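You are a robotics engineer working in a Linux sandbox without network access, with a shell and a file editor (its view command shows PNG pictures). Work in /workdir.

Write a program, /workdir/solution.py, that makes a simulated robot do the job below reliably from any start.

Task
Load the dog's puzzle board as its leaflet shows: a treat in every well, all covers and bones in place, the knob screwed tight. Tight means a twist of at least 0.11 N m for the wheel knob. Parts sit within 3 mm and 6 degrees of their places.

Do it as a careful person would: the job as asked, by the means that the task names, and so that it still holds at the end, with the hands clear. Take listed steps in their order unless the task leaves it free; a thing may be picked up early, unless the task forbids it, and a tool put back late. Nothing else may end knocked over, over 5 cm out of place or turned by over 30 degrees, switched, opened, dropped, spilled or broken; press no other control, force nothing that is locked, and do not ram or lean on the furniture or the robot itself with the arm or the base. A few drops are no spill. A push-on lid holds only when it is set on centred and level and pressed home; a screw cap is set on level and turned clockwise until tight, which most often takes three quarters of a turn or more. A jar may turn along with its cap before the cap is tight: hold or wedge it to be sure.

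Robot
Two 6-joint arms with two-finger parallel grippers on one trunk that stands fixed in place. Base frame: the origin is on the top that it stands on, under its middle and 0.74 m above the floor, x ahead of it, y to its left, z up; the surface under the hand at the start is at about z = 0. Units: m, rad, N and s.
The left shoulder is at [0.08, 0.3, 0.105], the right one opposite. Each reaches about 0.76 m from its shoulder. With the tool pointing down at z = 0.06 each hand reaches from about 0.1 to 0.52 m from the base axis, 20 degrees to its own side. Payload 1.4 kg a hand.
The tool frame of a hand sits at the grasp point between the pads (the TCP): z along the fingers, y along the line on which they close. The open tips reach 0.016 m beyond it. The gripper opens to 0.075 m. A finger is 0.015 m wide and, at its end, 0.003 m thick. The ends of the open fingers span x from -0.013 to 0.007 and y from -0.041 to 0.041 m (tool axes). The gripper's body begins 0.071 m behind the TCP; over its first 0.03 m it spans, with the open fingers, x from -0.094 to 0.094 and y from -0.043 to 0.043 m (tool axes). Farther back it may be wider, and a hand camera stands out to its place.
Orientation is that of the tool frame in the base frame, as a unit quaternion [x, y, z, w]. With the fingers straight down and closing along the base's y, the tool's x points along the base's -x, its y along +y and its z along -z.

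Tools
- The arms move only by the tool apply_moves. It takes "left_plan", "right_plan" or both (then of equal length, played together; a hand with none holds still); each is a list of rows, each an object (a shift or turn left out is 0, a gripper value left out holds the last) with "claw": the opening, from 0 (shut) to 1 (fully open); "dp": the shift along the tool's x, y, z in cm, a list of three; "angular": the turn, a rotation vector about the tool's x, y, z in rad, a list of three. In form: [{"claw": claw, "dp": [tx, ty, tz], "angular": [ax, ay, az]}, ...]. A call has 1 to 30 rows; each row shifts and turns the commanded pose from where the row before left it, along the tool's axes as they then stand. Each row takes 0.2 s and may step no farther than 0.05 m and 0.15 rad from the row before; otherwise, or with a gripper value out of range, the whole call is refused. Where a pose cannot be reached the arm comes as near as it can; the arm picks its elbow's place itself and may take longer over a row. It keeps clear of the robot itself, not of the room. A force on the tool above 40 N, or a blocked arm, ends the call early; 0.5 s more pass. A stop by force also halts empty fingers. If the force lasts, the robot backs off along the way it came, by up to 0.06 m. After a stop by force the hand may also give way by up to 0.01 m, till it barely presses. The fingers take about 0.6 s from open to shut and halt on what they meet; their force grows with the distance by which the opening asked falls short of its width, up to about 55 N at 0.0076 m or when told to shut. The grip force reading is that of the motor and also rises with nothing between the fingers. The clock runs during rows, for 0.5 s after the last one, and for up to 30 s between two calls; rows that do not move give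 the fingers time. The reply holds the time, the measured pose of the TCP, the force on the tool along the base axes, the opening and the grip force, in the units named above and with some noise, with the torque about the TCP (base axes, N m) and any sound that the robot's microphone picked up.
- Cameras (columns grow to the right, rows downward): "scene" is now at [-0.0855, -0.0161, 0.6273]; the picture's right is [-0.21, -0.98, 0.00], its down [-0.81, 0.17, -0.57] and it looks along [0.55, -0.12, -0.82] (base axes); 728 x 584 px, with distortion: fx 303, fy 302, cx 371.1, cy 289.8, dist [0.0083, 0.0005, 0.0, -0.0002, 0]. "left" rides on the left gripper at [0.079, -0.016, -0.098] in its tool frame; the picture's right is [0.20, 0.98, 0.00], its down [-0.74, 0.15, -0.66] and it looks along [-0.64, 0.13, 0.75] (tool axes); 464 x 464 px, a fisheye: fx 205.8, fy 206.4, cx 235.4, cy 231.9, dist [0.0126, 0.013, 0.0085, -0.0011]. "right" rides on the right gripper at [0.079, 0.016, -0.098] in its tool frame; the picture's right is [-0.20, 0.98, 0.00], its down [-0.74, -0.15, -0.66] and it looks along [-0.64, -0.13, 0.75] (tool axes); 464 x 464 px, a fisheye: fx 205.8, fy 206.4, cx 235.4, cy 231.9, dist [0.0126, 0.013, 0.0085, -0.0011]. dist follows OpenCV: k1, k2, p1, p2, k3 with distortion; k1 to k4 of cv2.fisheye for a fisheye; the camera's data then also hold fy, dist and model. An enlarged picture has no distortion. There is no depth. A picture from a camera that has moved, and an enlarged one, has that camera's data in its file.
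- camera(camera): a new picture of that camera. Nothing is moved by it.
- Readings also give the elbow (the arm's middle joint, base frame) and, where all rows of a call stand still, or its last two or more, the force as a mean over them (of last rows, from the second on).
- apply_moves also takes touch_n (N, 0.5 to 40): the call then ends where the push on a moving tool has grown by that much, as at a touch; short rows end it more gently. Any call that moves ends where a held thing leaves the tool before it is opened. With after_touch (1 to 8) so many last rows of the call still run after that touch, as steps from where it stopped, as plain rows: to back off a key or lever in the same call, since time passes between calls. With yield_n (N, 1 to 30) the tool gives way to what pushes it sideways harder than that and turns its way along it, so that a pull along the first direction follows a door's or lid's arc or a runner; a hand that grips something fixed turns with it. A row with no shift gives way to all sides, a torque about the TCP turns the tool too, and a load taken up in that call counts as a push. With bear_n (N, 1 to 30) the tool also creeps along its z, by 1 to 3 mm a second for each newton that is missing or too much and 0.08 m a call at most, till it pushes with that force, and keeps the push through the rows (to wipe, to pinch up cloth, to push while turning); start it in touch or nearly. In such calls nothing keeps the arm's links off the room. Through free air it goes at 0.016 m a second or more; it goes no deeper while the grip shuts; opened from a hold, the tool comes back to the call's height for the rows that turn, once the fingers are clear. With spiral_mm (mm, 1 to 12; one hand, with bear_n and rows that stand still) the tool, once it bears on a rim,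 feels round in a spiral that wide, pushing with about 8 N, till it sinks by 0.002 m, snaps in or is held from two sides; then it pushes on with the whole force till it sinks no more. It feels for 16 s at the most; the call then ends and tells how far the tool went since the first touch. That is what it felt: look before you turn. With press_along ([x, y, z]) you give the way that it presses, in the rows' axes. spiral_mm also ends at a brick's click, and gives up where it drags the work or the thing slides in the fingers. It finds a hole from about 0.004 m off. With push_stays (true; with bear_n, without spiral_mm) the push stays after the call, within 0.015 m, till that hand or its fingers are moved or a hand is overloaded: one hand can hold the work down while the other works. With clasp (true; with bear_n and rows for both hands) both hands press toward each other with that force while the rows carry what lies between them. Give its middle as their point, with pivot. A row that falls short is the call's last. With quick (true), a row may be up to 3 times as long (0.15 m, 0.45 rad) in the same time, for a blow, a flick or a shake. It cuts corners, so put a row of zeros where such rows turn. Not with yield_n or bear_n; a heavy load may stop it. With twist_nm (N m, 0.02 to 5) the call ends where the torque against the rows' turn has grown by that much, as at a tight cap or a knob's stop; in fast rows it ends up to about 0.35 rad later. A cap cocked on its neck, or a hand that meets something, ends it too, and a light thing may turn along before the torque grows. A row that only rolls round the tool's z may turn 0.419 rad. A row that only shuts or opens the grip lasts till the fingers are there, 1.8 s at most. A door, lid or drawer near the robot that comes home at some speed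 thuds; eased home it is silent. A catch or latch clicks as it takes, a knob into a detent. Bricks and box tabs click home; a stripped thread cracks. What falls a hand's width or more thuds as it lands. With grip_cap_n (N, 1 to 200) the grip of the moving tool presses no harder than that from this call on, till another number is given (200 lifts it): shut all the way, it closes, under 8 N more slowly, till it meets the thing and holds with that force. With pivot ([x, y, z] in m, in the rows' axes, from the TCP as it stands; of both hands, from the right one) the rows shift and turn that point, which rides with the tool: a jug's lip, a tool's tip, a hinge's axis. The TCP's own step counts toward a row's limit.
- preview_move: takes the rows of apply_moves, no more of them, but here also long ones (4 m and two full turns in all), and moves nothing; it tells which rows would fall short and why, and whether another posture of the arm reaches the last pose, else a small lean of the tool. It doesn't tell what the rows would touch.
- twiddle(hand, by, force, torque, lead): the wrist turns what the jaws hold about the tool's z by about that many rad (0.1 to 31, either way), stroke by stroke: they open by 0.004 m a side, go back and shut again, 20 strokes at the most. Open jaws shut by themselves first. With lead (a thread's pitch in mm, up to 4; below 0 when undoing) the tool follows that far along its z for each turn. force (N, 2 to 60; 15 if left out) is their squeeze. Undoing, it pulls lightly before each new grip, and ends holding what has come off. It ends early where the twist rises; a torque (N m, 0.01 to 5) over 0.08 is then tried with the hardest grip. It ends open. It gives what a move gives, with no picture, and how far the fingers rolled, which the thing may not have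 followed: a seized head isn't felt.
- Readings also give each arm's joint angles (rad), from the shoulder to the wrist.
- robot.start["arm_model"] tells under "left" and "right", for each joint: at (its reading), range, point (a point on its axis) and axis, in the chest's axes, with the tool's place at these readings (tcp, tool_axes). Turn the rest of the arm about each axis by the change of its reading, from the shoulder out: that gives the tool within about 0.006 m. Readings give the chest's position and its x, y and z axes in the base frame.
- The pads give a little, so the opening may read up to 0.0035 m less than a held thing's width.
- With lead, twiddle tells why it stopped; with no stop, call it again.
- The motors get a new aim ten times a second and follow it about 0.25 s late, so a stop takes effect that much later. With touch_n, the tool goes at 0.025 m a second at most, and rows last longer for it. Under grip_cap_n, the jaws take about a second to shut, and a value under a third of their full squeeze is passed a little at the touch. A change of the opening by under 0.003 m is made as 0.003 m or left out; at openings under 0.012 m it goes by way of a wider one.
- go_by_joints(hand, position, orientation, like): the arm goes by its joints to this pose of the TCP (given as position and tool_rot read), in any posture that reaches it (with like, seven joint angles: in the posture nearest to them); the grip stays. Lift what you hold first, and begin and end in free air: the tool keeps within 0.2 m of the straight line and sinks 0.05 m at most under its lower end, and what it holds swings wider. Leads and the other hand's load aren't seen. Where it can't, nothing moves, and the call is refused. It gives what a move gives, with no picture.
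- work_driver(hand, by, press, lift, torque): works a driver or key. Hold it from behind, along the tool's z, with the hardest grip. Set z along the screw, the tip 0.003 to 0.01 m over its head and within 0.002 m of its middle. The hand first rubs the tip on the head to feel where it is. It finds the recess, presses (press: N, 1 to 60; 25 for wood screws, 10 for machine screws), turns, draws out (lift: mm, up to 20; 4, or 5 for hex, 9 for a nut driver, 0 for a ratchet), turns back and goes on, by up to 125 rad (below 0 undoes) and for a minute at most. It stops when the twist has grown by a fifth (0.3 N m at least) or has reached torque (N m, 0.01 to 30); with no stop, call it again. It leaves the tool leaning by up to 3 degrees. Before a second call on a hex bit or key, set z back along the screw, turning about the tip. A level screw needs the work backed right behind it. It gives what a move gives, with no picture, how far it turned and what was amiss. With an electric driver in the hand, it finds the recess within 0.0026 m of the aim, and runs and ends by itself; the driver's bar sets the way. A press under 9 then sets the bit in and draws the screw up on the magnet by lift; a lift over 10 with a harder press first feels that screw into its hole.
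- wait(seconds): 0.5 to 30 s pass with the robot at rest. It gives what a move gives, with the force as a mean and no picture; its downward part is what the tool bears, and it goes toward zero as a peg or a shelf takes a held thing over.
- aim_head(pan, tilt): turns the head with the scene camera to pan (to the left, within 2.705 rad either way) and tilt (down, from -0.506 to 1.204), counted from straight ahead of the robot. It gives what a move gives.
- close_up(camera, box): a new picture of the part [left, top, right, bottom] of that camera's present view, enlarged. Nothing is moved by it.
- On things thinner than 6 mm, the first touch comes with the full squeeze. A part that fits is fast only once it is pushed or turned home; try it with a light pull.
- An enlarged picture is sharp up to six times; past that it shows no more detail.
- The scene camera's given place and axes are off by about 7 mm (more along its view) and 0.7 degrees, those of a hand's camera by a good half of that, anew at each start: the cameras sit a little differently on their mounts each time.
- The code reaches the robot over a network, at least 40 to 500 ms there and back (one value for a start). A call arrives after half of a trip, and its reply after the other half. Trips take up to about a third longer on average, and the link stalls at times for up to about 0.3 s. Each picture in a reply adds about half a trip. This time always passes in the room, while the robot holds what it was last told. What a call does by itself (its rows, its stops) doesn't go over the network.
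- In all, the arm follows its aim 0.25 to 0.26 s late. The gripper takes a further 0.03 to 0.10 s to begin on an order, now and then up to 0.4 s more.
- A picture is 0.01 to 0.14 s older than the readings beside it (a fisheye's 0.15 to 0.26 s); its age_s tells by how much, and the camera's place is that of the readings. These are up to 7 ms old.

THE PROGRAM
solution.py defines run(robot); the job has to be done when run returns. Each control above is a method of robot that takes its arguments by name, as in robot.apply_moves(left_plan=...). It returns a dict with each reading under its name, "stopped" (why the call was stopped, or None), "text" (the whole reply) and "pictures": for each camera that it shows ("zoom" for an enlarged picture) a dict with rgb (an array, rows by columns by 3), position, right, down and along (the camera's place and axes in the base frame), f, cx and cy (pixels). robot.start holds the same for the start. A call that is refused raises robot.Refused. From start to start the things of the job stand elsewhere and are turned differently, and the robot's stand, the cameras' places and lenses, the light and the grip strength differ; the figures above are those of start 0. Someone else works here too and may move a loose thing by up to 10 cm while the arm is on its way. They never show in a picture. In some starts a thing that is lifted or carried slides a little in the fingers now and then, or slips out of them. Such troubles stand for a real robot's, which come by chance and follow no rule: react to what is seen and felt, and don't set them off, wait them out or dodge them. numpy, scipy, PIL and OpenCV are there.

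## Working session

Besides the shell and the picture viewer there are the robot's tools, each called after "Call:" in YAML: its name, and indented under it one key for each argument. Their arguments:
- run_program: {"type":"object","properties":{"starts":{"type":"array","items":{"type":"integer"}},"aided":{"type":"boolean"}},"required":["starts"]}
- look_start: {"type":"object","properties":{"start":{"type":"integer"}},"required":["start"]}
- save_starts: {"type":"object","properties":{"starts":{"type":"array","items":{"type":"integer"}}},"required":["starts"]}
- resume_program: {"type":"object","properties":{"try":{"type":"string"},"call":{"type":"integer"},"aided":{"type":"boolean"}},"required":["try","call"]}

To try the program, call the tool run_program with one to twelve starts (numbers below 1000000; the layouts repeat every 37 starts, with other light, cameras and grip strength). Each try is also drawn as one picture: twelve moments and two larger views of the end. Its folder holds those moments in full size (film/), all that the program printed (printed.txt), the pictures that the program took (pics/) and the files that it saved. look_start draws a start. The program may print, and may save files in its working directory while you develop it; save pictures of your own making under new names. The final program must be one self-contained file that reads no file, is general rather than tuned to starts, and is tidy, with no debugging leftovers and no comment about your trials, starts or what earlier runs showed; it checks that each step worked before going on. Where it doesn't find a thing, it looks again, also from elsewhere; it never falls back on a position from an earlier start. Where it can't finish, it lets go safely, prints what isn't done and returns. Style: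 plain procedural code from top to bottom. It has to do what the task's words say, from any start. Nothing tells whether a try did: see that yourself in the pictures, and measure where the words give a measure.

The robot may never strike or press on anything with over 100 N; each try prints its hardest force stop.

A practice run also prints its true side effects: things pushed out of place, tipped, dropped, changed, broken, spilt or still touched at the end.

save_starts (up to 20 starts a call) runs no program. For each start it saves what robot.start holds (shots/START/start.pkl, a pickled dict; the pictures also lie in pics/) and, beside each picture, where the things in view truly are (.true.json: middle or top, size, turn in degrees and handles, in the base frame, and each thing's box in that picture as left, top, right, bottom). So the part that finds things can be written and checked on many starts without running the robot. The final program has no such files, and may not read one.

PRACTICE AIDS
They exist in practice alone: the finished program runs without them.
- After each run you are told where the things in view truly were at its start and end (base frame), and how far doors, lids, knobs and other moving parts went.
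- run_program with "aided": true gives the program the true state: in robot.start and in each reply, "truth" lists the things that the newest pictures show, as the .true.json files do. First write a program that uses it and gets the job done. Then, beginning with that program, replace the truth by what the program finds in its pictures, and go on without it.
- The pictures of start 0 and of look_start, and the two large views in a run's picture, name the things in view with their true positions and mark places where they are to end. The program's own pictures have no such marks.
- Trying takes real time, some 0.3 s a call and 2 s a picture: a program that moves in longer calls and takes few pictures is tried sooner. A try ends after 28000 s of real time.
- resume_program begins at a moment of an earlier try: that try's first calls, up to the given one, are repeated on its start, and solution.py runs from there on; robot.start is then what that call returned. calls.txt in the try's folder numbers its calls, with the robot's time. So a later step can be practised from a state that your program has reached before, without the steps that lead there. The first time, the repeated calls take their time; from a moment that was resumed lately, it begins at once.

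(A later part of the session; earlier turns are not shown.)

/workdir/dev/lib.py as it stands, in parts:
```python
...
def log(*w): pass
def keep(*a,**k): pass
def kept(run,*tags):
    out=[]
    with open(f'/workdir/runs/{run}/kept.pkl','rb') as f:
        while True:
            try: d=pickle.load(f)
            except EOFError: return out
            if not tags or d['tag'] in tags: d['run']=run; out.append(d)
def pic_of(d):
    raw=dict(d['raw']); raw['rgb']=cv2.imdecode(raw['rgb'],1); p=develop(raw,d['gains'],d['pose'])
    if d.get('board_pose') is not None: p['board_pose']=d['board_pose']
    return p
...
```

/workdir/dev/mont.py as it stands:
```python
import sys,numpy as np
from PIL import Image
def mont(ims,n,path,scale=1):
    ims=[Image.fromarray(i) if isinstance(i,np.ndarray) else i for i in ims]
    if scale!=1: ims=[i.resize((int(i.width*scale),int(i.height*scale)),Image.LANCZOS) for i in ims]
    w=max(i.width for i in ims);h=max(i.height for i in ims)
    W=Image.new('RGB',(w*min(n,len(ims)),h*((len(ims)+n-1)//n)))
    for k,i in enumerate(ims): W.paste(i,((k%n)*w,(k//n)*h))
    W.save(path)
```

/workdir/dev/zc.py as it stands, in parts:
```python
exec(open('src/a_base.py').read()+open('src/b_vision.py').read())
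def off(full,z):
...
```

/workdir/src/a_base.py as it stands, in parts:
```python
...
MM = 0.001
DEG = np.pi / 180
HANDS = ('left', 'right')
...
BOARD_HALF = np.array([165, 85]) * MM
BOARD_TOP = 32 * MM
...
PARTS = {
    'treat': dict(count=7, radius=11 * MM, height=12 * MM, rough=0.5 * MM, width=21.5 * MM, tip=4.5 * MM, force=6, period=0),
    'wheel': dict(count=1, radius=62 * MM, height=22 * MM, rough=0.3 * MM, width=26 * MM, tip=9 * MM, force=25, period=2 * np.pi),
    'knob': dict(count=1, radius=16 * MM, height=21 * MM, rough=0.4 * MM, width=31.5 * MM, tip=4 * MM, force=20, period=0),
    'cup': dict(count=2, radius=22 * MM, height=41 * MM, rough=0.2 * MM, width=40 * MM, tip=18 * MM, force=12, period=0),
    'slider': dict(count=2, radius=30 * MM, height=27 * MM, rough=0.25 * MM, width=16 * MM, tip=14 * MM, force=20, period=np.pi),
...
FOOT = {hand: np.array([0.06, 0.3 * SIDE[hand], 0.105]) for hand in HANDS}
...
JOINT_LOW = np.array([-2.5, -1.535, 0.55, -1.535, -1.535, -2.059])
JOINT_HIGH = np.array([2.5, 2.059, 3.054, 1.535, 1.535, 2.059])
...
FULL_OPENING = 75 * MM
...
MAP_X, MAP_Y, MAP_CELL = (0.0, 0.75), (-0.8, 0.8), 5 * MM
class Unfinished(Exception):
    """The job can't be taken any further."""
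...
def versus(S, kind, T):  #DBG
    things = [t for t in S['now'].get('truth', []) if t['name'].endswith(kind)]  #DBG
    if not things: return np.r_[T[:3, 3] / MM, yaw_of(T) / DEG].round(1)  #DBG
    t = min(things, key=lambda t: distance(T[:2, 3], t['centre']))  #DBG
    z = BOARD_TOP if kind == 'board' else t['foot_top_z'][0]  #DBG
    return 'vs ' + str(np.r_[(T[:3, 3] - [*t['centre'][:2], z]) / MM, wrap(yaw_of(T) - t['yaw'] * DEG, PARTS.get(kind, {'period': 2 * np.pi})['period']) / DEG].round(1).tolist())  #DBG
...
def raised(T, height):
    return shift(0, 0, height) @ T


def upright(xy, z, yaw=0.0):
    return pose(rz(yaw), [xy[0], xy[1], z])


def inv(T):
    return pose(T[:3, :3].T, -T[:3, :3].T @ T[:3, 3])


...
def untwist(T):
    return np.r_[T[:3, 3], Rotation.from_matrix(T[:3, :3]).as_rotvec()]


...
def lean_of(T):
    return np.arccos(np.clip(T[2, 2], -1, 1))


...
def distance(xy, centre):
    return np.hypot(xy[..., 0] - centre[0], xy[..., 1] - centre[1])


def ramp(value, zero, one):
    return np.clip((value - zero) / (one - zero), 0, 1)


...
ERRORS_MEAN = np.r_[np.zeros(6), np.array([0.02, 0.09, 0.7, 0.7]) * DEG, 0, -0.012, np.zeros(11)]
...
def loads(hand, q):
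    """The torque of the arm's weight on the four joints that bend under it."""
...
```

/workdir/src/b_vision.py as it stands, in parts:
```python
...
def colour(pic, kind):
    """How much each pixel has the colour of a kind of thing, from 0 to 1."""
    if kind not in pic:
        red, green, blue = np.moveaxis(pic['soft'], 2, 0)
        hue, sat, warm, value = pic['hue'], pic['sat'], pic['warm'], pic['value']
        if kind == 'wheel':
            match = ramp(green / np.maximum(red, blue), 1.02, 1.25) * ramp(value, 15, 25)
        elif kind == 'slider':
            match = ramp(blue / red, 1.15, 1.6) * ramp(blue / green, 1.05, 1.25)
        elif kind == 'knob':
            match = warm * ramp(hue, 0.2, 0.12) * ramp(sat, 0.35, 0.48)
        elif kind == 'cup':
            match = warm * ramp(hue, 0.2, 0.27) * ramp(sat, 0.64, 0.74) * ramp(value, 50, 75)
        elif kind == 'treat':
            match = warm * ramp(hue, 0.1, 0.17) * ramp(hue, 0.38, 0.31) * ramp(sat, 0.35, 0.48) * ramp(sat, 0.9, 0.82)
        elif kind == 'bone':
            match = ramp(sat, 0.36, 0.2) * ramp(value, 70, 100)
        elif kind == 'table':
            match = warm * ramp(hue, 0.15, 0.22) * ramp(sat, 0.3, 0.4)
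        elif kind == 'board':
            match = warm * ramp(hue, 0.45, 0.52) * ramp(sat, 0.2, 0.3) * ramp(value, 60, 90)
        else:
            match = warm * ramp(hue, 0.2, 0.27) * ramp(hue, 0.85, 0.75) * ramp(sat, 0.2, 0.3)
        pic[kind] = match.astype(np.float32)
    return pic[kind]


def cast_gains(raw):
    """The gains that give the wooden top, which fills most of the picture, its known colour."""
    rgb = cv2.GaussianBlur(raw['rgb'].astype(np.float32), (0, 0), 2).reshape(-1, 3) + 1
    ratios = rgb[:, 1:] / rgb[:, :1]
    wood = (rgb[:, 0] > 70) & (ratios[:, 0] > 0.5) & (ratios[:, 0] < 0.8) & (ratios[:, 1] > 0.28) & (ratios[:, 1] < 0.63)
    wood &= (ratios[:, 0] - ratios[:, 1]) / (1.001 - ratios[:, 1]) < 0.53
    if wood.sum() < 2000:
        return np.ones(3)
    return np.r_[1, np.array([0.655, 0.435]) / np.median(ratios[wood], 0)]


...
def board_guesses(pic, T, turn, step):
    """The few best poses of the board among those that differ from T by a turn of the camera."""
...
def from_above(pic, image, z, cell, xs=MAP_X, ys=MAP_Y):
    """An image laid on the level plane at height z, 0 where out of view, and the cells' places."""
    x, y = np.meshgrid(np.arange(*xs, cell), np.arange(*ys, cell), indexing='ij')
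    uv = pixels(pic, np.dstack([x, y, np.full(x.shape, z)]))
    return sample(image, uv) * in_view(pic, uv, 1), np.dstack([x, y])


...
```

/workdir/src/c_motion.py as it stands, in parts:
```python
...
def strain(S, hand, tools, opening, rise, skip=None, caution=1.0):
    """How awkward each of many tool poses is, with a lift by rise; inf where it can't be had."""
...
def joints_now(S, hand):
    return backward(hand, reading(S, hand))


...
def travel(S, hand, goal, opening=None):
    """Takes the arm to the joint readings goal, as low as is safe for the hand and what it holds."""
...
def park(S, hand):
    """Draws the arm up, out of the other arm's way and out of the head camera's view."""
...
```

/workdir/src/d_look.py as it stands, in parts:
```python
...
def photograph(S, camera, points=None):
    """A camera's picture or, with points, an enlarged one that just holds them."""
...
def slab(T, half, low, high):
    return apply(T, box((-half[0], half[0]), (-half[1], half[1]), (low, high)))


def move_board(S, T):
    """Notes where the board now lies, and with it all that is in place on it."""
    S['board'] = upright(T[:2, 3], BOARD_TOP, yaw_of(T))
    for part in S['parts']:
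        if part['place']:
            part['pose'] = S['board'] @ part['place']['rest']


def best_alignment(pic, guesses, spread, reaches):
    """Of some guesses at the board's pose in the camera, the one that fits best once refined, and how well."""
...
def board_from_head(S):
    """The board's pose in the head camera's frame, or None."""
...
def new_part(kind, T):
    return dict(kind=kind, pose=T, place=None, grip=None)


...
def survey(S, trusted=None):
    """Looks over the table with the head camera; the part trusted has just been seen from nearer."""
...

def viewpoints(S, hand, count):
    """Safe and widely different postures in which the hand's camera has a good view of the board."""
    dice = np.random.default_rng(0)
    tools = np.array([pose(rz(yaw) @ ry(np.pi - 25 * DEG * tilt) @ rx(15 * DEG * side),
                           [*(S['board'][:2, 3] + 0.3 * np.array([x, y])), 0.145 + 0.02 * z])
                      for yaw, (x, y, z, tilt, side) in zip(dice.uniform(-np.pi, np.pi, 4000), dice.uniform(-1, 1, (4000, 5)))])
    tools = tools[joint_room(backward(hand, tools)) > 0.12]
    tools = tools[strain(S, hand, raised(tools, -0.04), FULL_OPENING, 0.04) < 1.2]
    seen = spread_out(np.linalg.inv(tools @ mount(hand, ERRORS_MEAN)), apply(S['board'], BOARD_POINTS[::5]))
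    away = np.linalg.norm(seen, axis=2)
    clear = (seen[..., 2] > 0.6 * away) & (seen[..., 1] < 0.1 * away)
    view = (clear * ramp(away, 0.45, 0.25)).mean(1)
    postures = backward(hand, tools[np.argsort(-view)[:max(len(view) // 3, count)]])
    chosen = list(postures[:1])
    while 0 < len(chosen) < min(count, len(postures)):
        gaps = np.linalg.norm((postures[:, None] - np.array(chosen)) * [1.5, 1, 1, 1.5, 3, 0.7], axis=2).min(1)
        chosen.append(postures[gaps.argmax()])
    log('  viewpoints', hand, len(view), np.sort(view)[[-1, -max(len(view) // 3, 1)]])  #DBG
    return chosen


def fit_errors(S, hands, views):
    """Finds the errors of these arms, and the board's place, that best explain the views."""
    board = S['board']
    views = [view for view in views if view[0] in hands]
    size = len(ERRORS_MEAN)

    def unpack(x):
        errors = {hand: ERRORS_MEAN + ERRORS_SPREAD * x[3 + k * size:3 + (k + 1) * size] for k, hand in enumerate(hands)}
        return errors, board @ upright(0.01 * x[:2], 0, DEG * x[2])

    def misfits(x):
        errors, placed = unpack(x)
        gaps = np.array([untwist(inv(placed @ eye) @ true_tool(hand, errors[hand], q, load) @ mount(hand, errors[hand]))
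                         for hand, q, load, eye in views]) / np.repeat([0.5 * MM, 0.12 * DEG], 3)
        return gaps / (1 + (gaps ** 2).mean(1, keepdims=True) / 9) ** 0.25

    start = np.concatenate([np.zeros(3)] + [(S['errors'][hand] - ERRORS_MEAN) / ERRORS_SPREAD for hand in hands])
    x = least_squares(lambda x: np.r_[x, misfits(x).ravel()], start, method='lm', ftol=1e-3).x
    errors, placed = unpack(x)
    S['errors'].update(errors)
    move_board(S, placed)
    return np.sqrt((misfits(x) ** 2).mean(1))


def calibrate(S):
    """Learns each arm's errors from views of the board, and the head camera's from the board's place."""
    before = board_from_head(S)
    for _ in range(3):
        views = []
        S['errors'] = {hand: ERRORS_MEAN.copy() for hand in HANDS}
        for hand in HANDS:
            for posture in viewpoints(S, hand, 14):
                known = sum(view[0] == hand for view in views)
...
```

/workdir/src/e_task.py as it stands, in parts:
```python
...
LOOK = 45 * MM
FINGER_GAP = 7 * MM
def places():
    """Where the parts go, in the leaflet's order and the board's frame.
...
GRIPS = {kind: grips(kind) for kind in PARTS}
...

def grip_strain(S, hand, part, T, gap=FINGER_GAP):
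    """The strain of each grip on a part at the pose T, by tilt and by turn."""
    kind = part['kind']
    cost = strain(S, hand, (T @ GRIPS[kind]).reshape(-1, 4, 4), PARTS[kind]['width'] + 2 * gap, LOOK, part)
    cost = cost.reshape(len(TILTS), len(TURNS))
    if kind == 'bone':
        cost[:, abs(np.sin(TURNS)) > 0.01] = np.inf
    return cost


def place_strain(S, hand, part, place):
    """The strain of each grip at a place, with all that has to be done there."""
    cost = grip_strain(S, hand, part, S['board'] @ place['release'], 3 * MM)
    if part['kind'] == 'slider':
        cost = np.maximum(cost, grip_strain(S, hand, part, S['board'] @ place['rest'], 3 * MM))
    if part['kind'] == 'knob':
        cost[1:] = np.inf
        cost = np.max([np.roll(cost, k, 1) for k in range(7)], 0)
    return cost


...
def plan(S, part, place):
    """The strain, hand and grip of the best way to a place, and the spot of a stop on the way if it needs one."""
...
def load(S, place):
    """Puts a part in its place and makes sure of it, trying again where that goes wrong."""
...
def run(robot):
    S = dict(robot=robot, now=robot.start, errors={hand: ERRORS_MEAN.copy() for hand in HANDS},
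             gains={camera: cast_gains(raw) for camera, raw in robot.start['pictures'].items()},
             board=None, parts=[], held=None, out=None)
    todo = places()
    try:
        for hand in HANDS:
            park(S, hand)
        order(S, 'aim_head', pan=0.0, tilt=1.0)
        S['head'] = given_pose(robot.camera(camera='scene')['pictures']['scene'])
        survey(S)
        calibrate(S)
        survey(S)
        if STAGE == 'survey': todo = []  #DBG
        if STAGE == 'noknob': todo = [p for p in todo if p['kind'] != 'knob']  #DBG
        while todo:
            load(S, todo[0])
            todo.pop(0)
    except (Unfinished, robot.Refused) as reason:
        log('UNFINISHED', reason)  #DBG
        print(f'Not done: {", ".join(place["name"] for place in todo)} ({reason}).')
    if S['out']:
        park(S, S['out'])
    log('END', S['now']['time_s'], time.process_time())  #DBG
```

View /tmp/a.png

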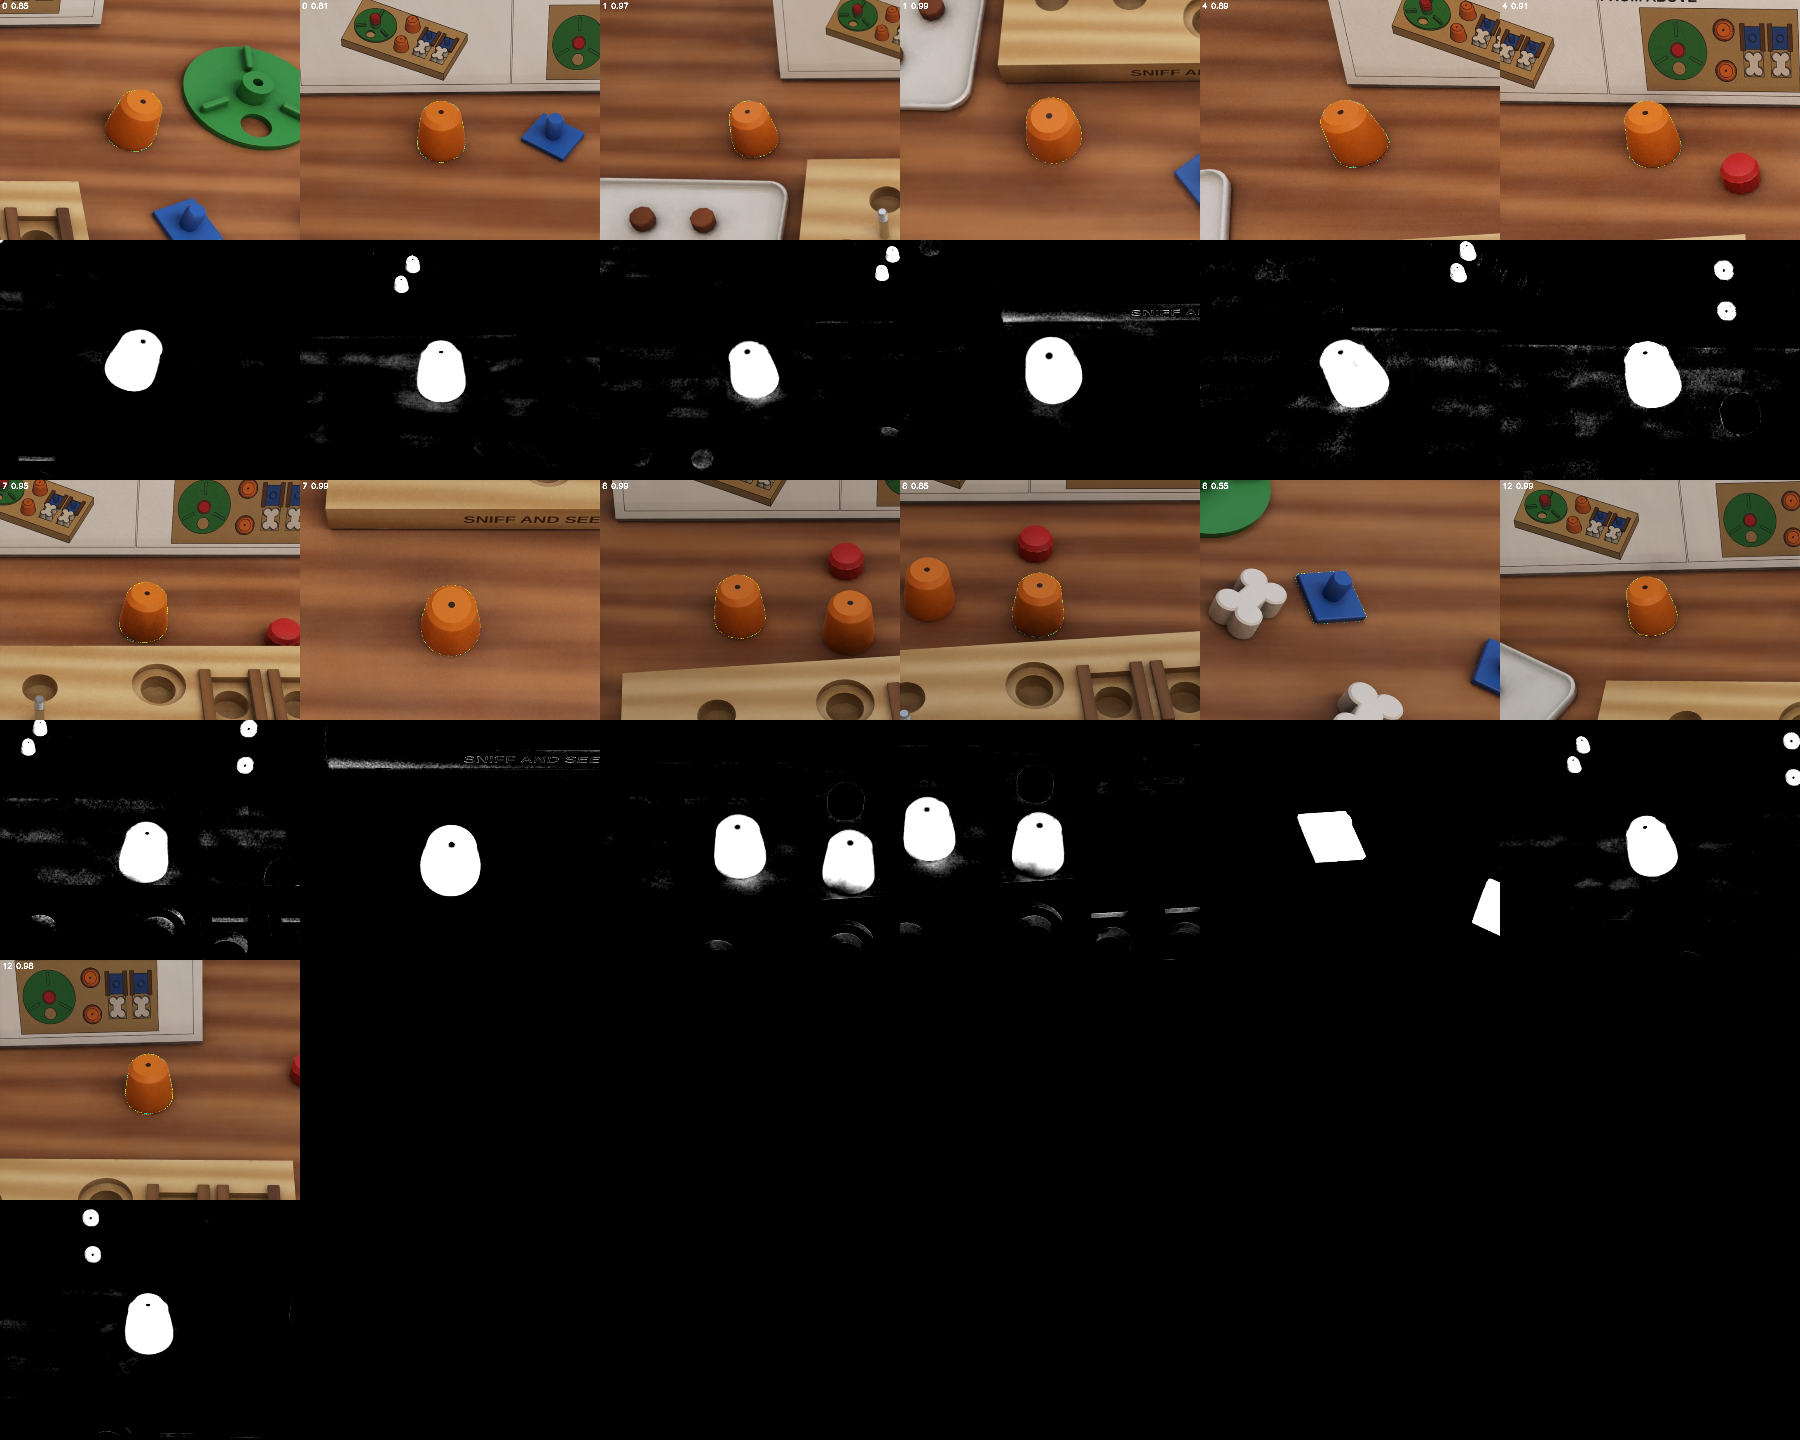

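```bash
cd /workdir; python - <<'E'
b=open('src/b_vision.py').read()
b=b.replace("ramp(sat, 0.64, 0.74) * ramp(value, 50, 75)","ramp(sat, 0.66, 0.76) * ramp(value, 40, 65)")
b=b.replace("    wood &= (ratios[:, 0] - ratios[:, 1]) / (1.001 - ratios[:, 1]) < 0.53\n","    wood &= ratios[:, 0] - ratios[:, 1] < 0.53 * (1 - ratios[:, 1])\n")
open('src/b_vision.py','w').write(b)
d=open('src/d_look.py').read()
i=d.index("def calibrate(S):")
d=d[:i]+'''def board_views(S, hand):
    """Looks at the board from many postures, learning on the way. Stops early if it is missed twice running."""
    views, missed = [], 0
    for posture in viewpoints(S, hand, 14):
        travel(S, hand, np.clip(posture - S['errors'][hand][:6], JOINT_LOW, JOINT_HIGH), FULL_OPENING)
        pic = photograph(S, hand)
        guesses = board_guesses(pic, inv(pic['pose']) @ S['board'], (10 if len(views) < 3 else 5) * DEG, DEG)
        T, fit = best_alignment(pic, guesses, np.repeat([0.03, 5 * DEG], 3), (14, 10, 7, 5, 3, 2, 2))
        log('   view', hand, posture, 'fit', fit, T is not None and untwist(inv(S['board'] @ inv(T)) @ pic['pose']) / np.repeat([MM, DEG], 3)); keep(S, 'calib', pic, board=T)  #DBG
        missed = 0 if fit > 0.6 else missed + 1
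        if not missed:
            q = joints_now(S, hand)
            views.append((hand, q, loads(hand, q), inv(T)))
            fit_errors(S, [hand], views)
        if len(views) == 10 or missed == 2:
            break
    park(S, hand)
    return views


def calibrate(S):
    """Learns each arm's errors from views of the board, and the head camera's from the board's place."""
    views = {}
    seen = board_from_head(S)
    for _ in range(7):
        hand = next(hand for hand in HANDS if hand not in views)
        S['errors'][hand] = ERRORS_MEAN.copy()
        views[hand] = board_views(S, hand)
        before, seen = seen, board_from_head(S)
        corners = [slab(T, BOARD_HALF, 0, 0)[:, :2] for T in (before, seen) if T is not None]
        if len(corners) < 2 or abs(corners[0] - corners[1]).max() > 3 * MM:
            views = {}
            survey(S)
        elif len(views[hand]) < 6:
            del views[hand]
            move_board(S, S['head'] @ seen)
        elif len(views) == len(HANDS):
            misfit = fit_errors(S, HANDS, views['left'] + views['right'])
            log('  calibrated', misfit, versus(S, 'board', S['board'])); [log('   ', h, S['errors'][h][:6] / DEG, S['errors'][h][17:20] / MM) for h in HANDS]  #DBG
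            S['head'] = S['board'] @ inv(seen)
            return
    raise Unfinished('the hand cameras could not measure the board')


'''
d=d.replace("    views = [view for view in views if view[0] in hands]\n","").replace("def viewpoints(S, hand, count):","def viewpoints(S, hand, count):").replace("    dice = np.random.default_rng(0)\n","    dice = S['dice']\n")
open('src/d_look.py','w').write(d)
e=open('src/e_task.py').read()
e=e.replace("board=None, parts=[], held=None, out=None)","board=None, parts=[], held=None, out=None, dice=np.random.default_rng(0))")
open('src/e_task.py','w').write(e)
E
cat > dev/offplan.py <<'E'
exec(open('/workdir/dev/lib.py').read())
import json
for s in range(20):
    things=json.load(open(glob.glob(f'/workdir/shots/{s}/pics/*scene.true.json')[0]))['things']
    S=dict(errors={h:ERRORS_MEAN.copy() for h in HANDS},parts=[],held=None,out=None)
    for t in things:
        k=t['name'].split()[-1]; T=upright(t['centre'][:2],t['foot_top_z'][0],t['yaw']*DEG)
        if k=='board': S['board']=raised(T,BOARD_TOP)
        elif k in PARTS: S['parts'].append(new_part(k,T))
    tr=[p['pose'][:2,3] for p in S['parts'] if p['kind']=='treat']; S['tray']=upright(np.mean(tr,0),0,0)
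    m=glob.glob(f'/workdir/runs/007_start{s}/kept.pkl'); S['clutter']=kept(f'007_start{s}','map')[0]['clutter'] if m else np.full((150,320),-.2)
    out=[]; t0=time.time()
    for place in places():
        txt=''
        for _ in range(4):
            loose=[p for p in S['parts'] if p['kind']==place['kind'] and not p['place']]
            if not loose: txt='none'; break
            (cost,grip,hand,spot),part=min(((plan(S,p,place),p) for p in loose[:3]),key=lambda w:w[0][0])
            txt+=f"{hand[0]}{abs(np.pi-lean_of(grip))/DEG:.0f}:{cost:.1f}"
            if spot is None or not np.isfinite(cost): part['place']=place; part['pose']=S['board']@place['rest']; break
            part['pose']=spot; part['stops']=part.get('stops',0)+1; txt+='>'
        out.append(place['kind'][0]+'='+txt)
    print(s,' '.join(out),round(time.time()-t0))
E
python dev/offplan.py
```

```text
0 t=l0:0.1 t=l0:0.0 t=l0:0.0 t=l8:1.5 t=l0:0.7 t=l0:3.8>r8:0.8 t=l0:3.8>r8:0.8 w=r16:1.3 k=l0:inf c=r8:0.3 c=l16:2.1 s=r0:0.0 s=r23:2.8 b=r0:0.0 b=r0:0.0 4
1 t=l0:0.0 t=l0:0.0 t=l0:0.0 t=l8:0.9 t=l0:0.5 t=l16:2.8 t=l0:3.8>r8:0.8 w=r8:0.7 k=r0:3.7>l0:0.7 c=r0:0.0 c=l0:0.2 s=r0:0.0 s=r8:1.2 b=r0:0.0 b=r0:2.4 3
2 t=l0:0.0 t=l8:0.4 t=l0:0.0 t=l0:0.5 t=l0:0.5 t=l8:0.8 t=l8:0.8 w=r0:0.0 k=r8:3.9>r0:0.2 c=r0:0.0 c=l8:1.3 s=l0:0.0 s=r0:3.0>l0:0.0 b=r16:1.3 b=r8:3.3>l0:0.0 5
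3 t=l0:0.0 t=l0:0.0 t=l0:0.0 t=l0:0.5 t=l8:0.8 t=l8:0.8 t=l16:1.8 w=r0:0.0 k=r0:0.0 c=l0:0.0 c=l8:0.7 s=r0:0.0 s=r8:0.4 b=r0:0.0 b=r16:4.6>r8:0.3 7
4 t=l0:0.0 t=l0:0.0 t=l0:0.0 t=l0:0.5 t=l0:0.5 t=l8:0.8 t=l8:1.2 w=l0:0.0 k=l0:0.4 c=l8:0.3 c=l8:2.5 s=l0:0.0 s=l0:0.0 b=l0:0.0 b=l8:0.3 1
5 t=l0:0.1 t=l0:0.0 t=l0:0.0 t=l8:1.5 t=l0:0.6 t=l0:3.8>r8:0.8 t=l0:3.8>r8:0.8 w=r29:7.3>l0:0.0 k=l0:inf c=r8:0.3 c=l8:0.3 s=r0:0.0 s=r0:0.0 b=r0:0.0 b=r0:0.0 4
6 t=l0:0.0 t=l8:0.4 t=l8:0.7 t=l0:0.5 t=l8:1.7 t=l8:0.9 t=l8:1.6 w=r0:0.0 k=r0:0.0 c=l0:0.0 c=r16:1.3 s=r0:0.0 s=r8:0.5 b=r8:0.3 b=r8:0.3 2
7 t=l8:0.4 t=l0:0.0 t=l8:0.3 t=l16:2.6 t=l8:1.2 t=l0:3.8>r8:0.8 t=l0:3.8>r8:0.8 w=l0:inf k=l0:inf c=r0:0.0 c=r8:1.0 s=r0:0.0 s=r0:0.6 b=r29:6.0 b=l0:inf 13
8 t=l0:0.0 t=l0:0.0 t=l0:0.0 t=l8:0.8 t=l0:0.5 t=l16:1.8 t=l0:3.8>r8:0.8 w=r8:0.5 k=r23:9.7>l0:0.5 c=r8:0.3 c=l8:0.6 s=r0:0.0 s=r0:0.0 b=r0:0.0 b=r0:0.0 3
9 t=l0:0.3 t=l0:0.0 t=l0:0.0 t=l16:2.0 t=l8:0.8 t=l0:3.8>r8:0.8 t=l0:3.8>r8:0.8 w=r8:0.3 k=l0:inf c=l16:2.0 c=l0:inf s=r0:0.0 s=r0:0.0 b=r0:0.0 b=r0:0.0 5
10 t=l0:0.0 t=l0:0.0 t=l0:0.0 t=l8:0.8 t=l0:0.5 t=l16:1.8 t=l0:3.8>r8:0.8 w=r23:2.7 k=r0:3.7>l0:0.7 c=l8:0.8 c=r8:1.3 s=r0:0.0 s=r0:0.0 b=r0:0.0 b=r0:0.0 3
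11 t=l0:0.2 t=l0:0.0 t=l0:0.0 t=l8:1.7 t=l8:0.8 t=l0:3.8>r8:0.8 t=l8:4.2>r8:0.8 w=r23:2.7 k=l0:inf c=r0:0.2 c=r8:1.0 s=r0:0.0 s=r0:0.0 b=r0:0.0 b=r0:0.0 4
12 t=l0:0.0 t=l0:0.0 t=l0:0.0 t=l0:0.5 t=l0:0.5 t=l8:0.8 t=l16:1.8 w=r0:3.0>l0:0.0 k=r8:4.2>l0:0.2 c=l8:2.0 c=l16:2.9 s=r0:0.2 s=r0:0.0 b=r0:0.3 b=r8:1.0 5
13 t=l0:0.3 t=l8:1.0 t=l0:0.0 t=l0:0.5 t=l0:0.5 t=l8:0.8 t=l8:0.8 w=r0:0.1 k=r0:0.0 c=l0:0.0 c=l0:0.0 s=l0:0.0 s=r8:0.3 b=r8:0.3 b=l16:2.1 2
14 t=l0:0.0 t=l0:0.0 t=l0:0.0 t=l0:0.5 t=l0:0.5 t=l8:0.8 t=l8:0.8 w=r16:5.2>l0:0.0 k=l0:1.1 c=l0:0.0 c=l8:0.3 s=l0:0.0 s=r0:3.0>l0:0.0 b=l8:0.3 b=r8:8.9>l0:0.0 9
15 t=l0:0.0 t=l0:0.0 t=l0:0.0 t=l0:0.5 t=l0:0.5 t=l8:0.8 t=l8:0.8 w=l0:0.0 k=r0:3.2>l0:0.1 c=l0:0.0 c=l16:1.8 s=l0:0.0 s=r16:1.3 b=l0:0.0 b=l0:inf 7
16 t=l0:0.0 t=l0:0.0 t=l0:0.0 t=l0:0.5 t=l0:0.5 t=l8:0.8 t=l8:0.8 w=r23:6.7>l0:0.0 k=l0:0.4 c=l0:0.0 c=r23:3.5 s=r0:0.0 s=r0:0.0 b=r0:0.0 b=r0:0.0 3
17 t=l16:1.8 t=l0:3.0>r0:0.0 t=l23:2.7 t=l0:0.5 t=l8:1.1 t=l8:0.8 t=l8:0.8 w=r0:0.0 k=r0:0.2 c=r0:0.0 c=r8:0.3 s=r8:0.3 s=r8:1.2 b=r8:0.7 b=l23:2.7 4
18 t=l0:0.0 t=l0:0.0 t=l0:0.0 t=l0:0.5 t=l0:0.5 t=l8:1.3 t=l23:3.2 w=r8:0.9 k=l0:0.3 c=r0:0.3 c=l0:3.3 s=l16:1.3 s=none b=r0:0.0 b=r8:0.3 3
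19 t=l0:0.0 t=l0:0.0 t=l0:0.0 t=l0:0.5 t=l0:0.5 t=l16:1.8 t=l0:3.8>r8:0.8 w=r0:0.0 k=r0:0.6 c=l8:0.3 c=l16:2.2 s=r0:0.0 s=r0:0.0 b=r0:0.0 b=r0:0.0 3
```

```bash
cd /workdir; python - <<'E'
e=open('src/e_task.py').read()
e=e.replace('''def grip_strain(S, hand, part, T, gap=FINGER_GAP):
    """The strain of each grip on a part at the pose T, by tilt and by turn."""
    kind = part['kind']
    cost = strain(S, hand, (T @ GRIPS[kind]).reshape(-1, 4, 4), PARTS[kind]['width'] + 2 * gap, LOOK, part)
''','''def clearing(kind):
    """How far the fingers rise from their grip on a part until they are clear of it."""
    return PARTS[kind]['height'] - PARTS[kind]['tip'] + 4 * MM


def grip_strain(S, hand, part, T, gap=FINGER_GAP, rise=0.0):
    """The strain of each grip on a part at the pose T, by tilt and by turn."""
    kind = part['kind']
    cost = strain(S, hand, (T @ GRIPS[kind]).reshape(-1, 4, 4), PARTS[kind]['width'] + 2 * gap,
                  max(rise, clearing(kind)), part)
''')
e=e.replace("S['board'] @ place['release'], 3 * MM)\n","S['board'] @ place['release'], 3 * MM, place['hover'] - place['release'][2, 3])\n")
e=e.replace("        cost[1:] = np.inf\n","")
open('src/e_task.py','w').write(e)
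E
python dev/offplan.py
```

```text
0 t=l0:0.0 t=l0:0.0 t=l0:0.0 t=l8:0.9 t=l0:0.5 t=l23:3.2 t=l0:3.8>r8:0.8 w=r16:1.3 k=l8:0.3 c=r0:0.0 c=l16:2.1 s=r0:0.0 s=r0:1.1 b=r0:0.0 b=r0:0.0 3
1 t=l0:0.0 t=l0:0.0 t=l0:0.0 t=l0:0.5 t=l0:0.5 t=l16:1.8 t=l0:3.8>r8:0.8 w=r8:0.5 k=r8:0.9 c=r0:0.0 c=l0:0.0 s=r0:0.0 s=r0:0.9 b=r0:0.0 b=r0:2.4 3
2 t=l0:0.0 t=l0:0.0 t=l0:0.0 t=l0:0.5 t=l0:0.5 t=l8:0.8 t=l8:0.8 w=r0:0.0 k=r0:0.5 c=r0:0.0 c=l8:0.8 s=l0:0.0 s=r0:3.0>l0:0.0 b=r16:1.3 b=r23:2.7 2
3 t=l0:0.0 t=l0:0.0 t=l0:0.0 t=l0:0.5 t=l0:0.5 t=l8:0.8 t=l8:0.8 w=r0:0.0 k=r0:0.0 c=l0:0.0 c=l8:0.3 s=r0:0.0 s=r0:0.0 b=r0:0.0 b=r16:4.4>r0:0.1 7
4 t=l0:0.0 t=l0:0.0 t=l0:0.0 t=l0:0.5 t=l0:0.5 t=l8:0.8 t=l8:0.8 w=l0:0.0 k=l0:0.0 c=l0:0.0 c=l0:1.9 s=l0:0.0 s=l0:0.0 b=l0:0.0 b=l8:0.3 2
5 t=l0:0.0 t=l0:0.0 t=l0:0.0 t=l8:1.0 t=l0:0.5 t=l23:3.2 t=l0:3.8>r8:0.8 w=r23:4.0 k=r8:0.9 c=r0:0.1 c=l0:0.0 s=r0:0.0 s=r0:0.0 b=r0:0.0 b=r0:0.0 4
6 t=l0:0.0 t=l0:0.0 t=l0:0.0 t=l0:0.5 t=l8:0.8 t=l8:0.8 t=l8:0.8 w=r0:0.0 k=r0:0.0 c=l0:0.0 c=r0:1.0 s=r0:0.0 s=r0:0.0 b=r0:0.0 b=r8:0.3 2
7 t=l0:0.0 t=l0:0.0 t=l0:0.0 t=l8:1.7 t=l0:0.7 t=l0:3.8>r8:0.8 t=l0:3.8>r8:0.8 w=r29:7.6>l0:0.2 k=r8:0.5 c=r0:0.0 c=r8:0.3 s=r0:0.0 s=r0:0.6 b=r29:6.0 b=l0:inf 14
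8 t=l0:0.0 t=l0:0.0 t=l0:0.0 t=l0:0.5 t=l0:0.5 t=l16:1.8 t=l23:3.8 w=r8:0.3 k=r23:6.2 c=r0:0.0 c=l8:0.3 s=r0:0.0 s=r0:0.0 b=r0:0.0 b=r0:0.0 3
9 t=l0:0.0 t=l0:0.0 t=l0:0.0 t=l8:1.1 t=l0:0.5 t=r16:3.5 t=l0:3.8>r8:0.8 w=r0:0.0 k=r8:0.3 c=l16:1.5 c=l0:inf s=r0:0.0 s=r0:0.0 b=r0:0.0 b=r0:0.0 5
10 t=l0:0.0 t=l0:0.0 t=l0:0.0 t=l0:0.5 t=l0:0.5 t=l16:1.8 t=l23:3.3 w=r23:2.7 k=r23:2.7 c=l8:0.3 c=r8:1.2 s=r0:0.0 s=r0:0.0 b=r0:0.0 b=r0:0.0 2
11 t=l0:0.0 t=l0:0.0 t=l0:0.0 t=l8:1.2 t=l0:0.5 t=l0:3.8>r8:0.8 t=l0:3.8>r8:0.8 w=r23:2.7 k=r8:0.5 c=r0:0.0 c=r8:0.6 s=r0:0.0 s=r0:0.0 b=r0:0.0 b=r0:0.0 4
12 t=l0:0.0 t=l0:0.0 t=l0:0.0 t=l0:0.5 t=l0:0.5 t=l8:0.8 t=l8:0.8 w=r0:3.0>l0:0.0 k=r8:3.6>l0:0.0 c=l8:1.5 c=l16:2.7 s=l0:0.0 s=r0:0.0 b=r0:0.0 b=r8:0.3 3
13 t=l0:0.0 t=l0:0.2 t=l0:0.0 t=l0:0.5 t=l0:0.5 t=l8:0.8 t=l8:0.8 w=r0:0.0 k=r0:0.0 c=l0:0.0 c=l0:0.0 s=l0:0.0 s=r0:0.0 b=r0:0.0 b=l16:1.3 2
14 t=l0:0.0 t=l0:0.0 t=l0:0.0 t=l0:0.5 t=l0:0.5 t=l8:0.8 t=l8:0.8 w=r16:4.8>l0:0.0 k=l8:0.4 c=l0:0.0 c=l0:0.2 s=l0:0.0 s=r23:3.0 b=l0:0.1 b=r8:8.9>l0:0.0 8
15 t=l0:0.0 t=l0:0.0 t=l0:0.0 t=l0:0.5 t=l0:0.5 t=l8:0.8 t=l8:0.8 w=l0:0.0 k=r0:3.0>l0:0.0 c=l0:0.0 c=l8:1.2 s=l0:0.0 s=r0:0.4 b=l0:0.0 b=l0:inf 8
16 t=l0:0.0 t=l0:0.0 t=l0:0.0 t=l0:0.5 t=l0:0.5 t=l8:0.8 t=l8:0.8 w=r23:5.7>l0:0.0 k=l0:0.0 c=l0:0.0 c=r23:2.7 s=r0:0.0 s=r0:0.0 b=r0:0.0 b=r0:0.0 2
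17 t=l8:1.1 t=l0:3.0>r0:0.0 t=l8:1.2 t=l0:0.5 t=l0:0.7 t=l8:0.8 t=l8:0.8 w=r0:0.0 k=r0:0.0 c=l0:0.0 c=r0:0.0 s=r0:0.0 s=r8:0.6 b=r8:0.3 b=l23:2.7 4
18 t=l0:0.0 t=l0:0.0 t=l0:0.0 t=l0:0.5 t=l0:0.5 t=l8:0.8 t=l16:1.8 w=r8:0.9 k=l0:0.0 c=l0:0.0 c=l0:3.3 s=l8:0.3 s=none b=r0:0.0 b=r8:0.3 3
19 t=l0:0.0 t=l0:0.0 t=l0:0.0 t=l0:0.5 t=l0:0.5 t=l8:1.0 t=l23:3.2 w=r0:0.0 k=r0:0.0 c=l0:0.0 c=l16:1.9 s=r0:0.0 s=r0:0.0 b=r0:0.0 b=r0:0.0 3
```

```bash
cd /workdir; cat > dev/t1.py <<'E'
exec(open('/workdir/dev/lib.py').read())
import json
for s in range(20):
    things=json.load(open(glob.glob(f'/workdir/shots/{s}/pics/*scene.true.json')[0]))['things']
    o=[]
    for t in things:
        c=np.array(t['centre']); r=min(distance(c,FOOT[h]) for h in HANDS)
        if r>.49 or (s in(7,9,15) and t['name'].split()[-1] in('bone','board','cup')): o.append((t['name'].split()[-1],c[:2].tolist(),round(float(r),3),t['yaw']))
    print(s,o)
ims=[]
for s in (0,4,7,8):
    d=kept(f'007_start{s}','map')[0]; pic=pic_of(d); top,_=from_above(pic,pic['rgb'][...,0],0,MAP_CELL/2); top=np.dstack([from_above(pic,pic['rgb'][...,k],0,MAP_CELL/2)[0] for k in range(3)])
    c=cv2.resize(d['clutter'],top.shape[1::-1]); top[abs(c)<.003]=(0,255,255); ims.append(np.uint8(np.clip(top,0,255))[::-1,::-1].copy())
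mont(ims,2,'/tmp/a.png',1.3)
E
rm -f /tmp/a.png; python dev/t1.py
```

```text
0 [('cup', [0.508, 0.014], 0.532, -22.0), ('slider', [0.516, -0.09], 0.502, -35.0)]
1 [('slider', [0.469, -0.014], 0.499, 45.0)]
2 [('cup', [0.501, 0.054], 0.505, 104.0), ('knob', [0.503, -0.075], 0.497, 70.0)]
3 []
4 []
5 [('wheel', [0.601, -0.372], 0.546, 58.0)]
6 [('cup', [0.511, -0.092], 0.497, 83.0)]
7 [('board', [0.36, -0.09], 0.366, -90.0), ('wheel', [0.617, -0.444], 0.575, 33.0), ('cup', [0.5, -0.093], 0.486, -175.0), ('cup', [0.191, -0.021], 0.308, 45.0), ('bone', [0.333, -0.561], 0.378, 144.0), ('bone', [0.16, -0.254], 0.11, -16.0)]
8 [('knob', [0.528, -0.044], 0.533, 83.0)]
9 [('board', [0.314, -0.098], 0.325, -91.0), ('cup', [0.544, 0.228], 0.489, -87.0), ('cup', [0.088, -0.002], 0.299, 108.0), ('bone', [0.296, -0.56], 0.351, 78.0), ('bone', [0.234, -0.469], 0.243, 49.0)]
10 [('wheel', [0.578, -0.328], 0.519, -94.0), ('cup', [0.523, -0.088], 0.509, 85.0)]
11 [('wheel', [0.587, -0.388], 0.534, -174.0), ('cup', [0.487, -0.042], 0.499, 104.0)]
12 [('cup', [0.518, 0.02], 0.537, -150.0), ('knob', [0.544, -0.13], 0.513, -13.0)]
13 [('bone', [0.513, 0.082], 0.503, 124.0)]
14 [('wheel', [0.532, -0.042], 0.538, -10.0), ('knob', [0.498, 0.08], 0.49, -91.0)]
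15 [('board', [0.36, 0.16], 0.331, -90.0), ('cup', [0.496, 0.259], 0.438, 110.0), ('cup', [0.54, 0.113], 0.515, 4.0), ('bone', [0.507, -0.008], 0.534, 157.0), ('bone', [0.167, 0.076], 0.248, 0.0)]
16 [('wheel', [0.6, -0.248], 0.542, 40.0), ('cup', [0.528, -0.036], 0.537, -175.0)]
17 []
18 []
19 [('cup', [0.594, 0.305], 0.534, 40.0)]
```

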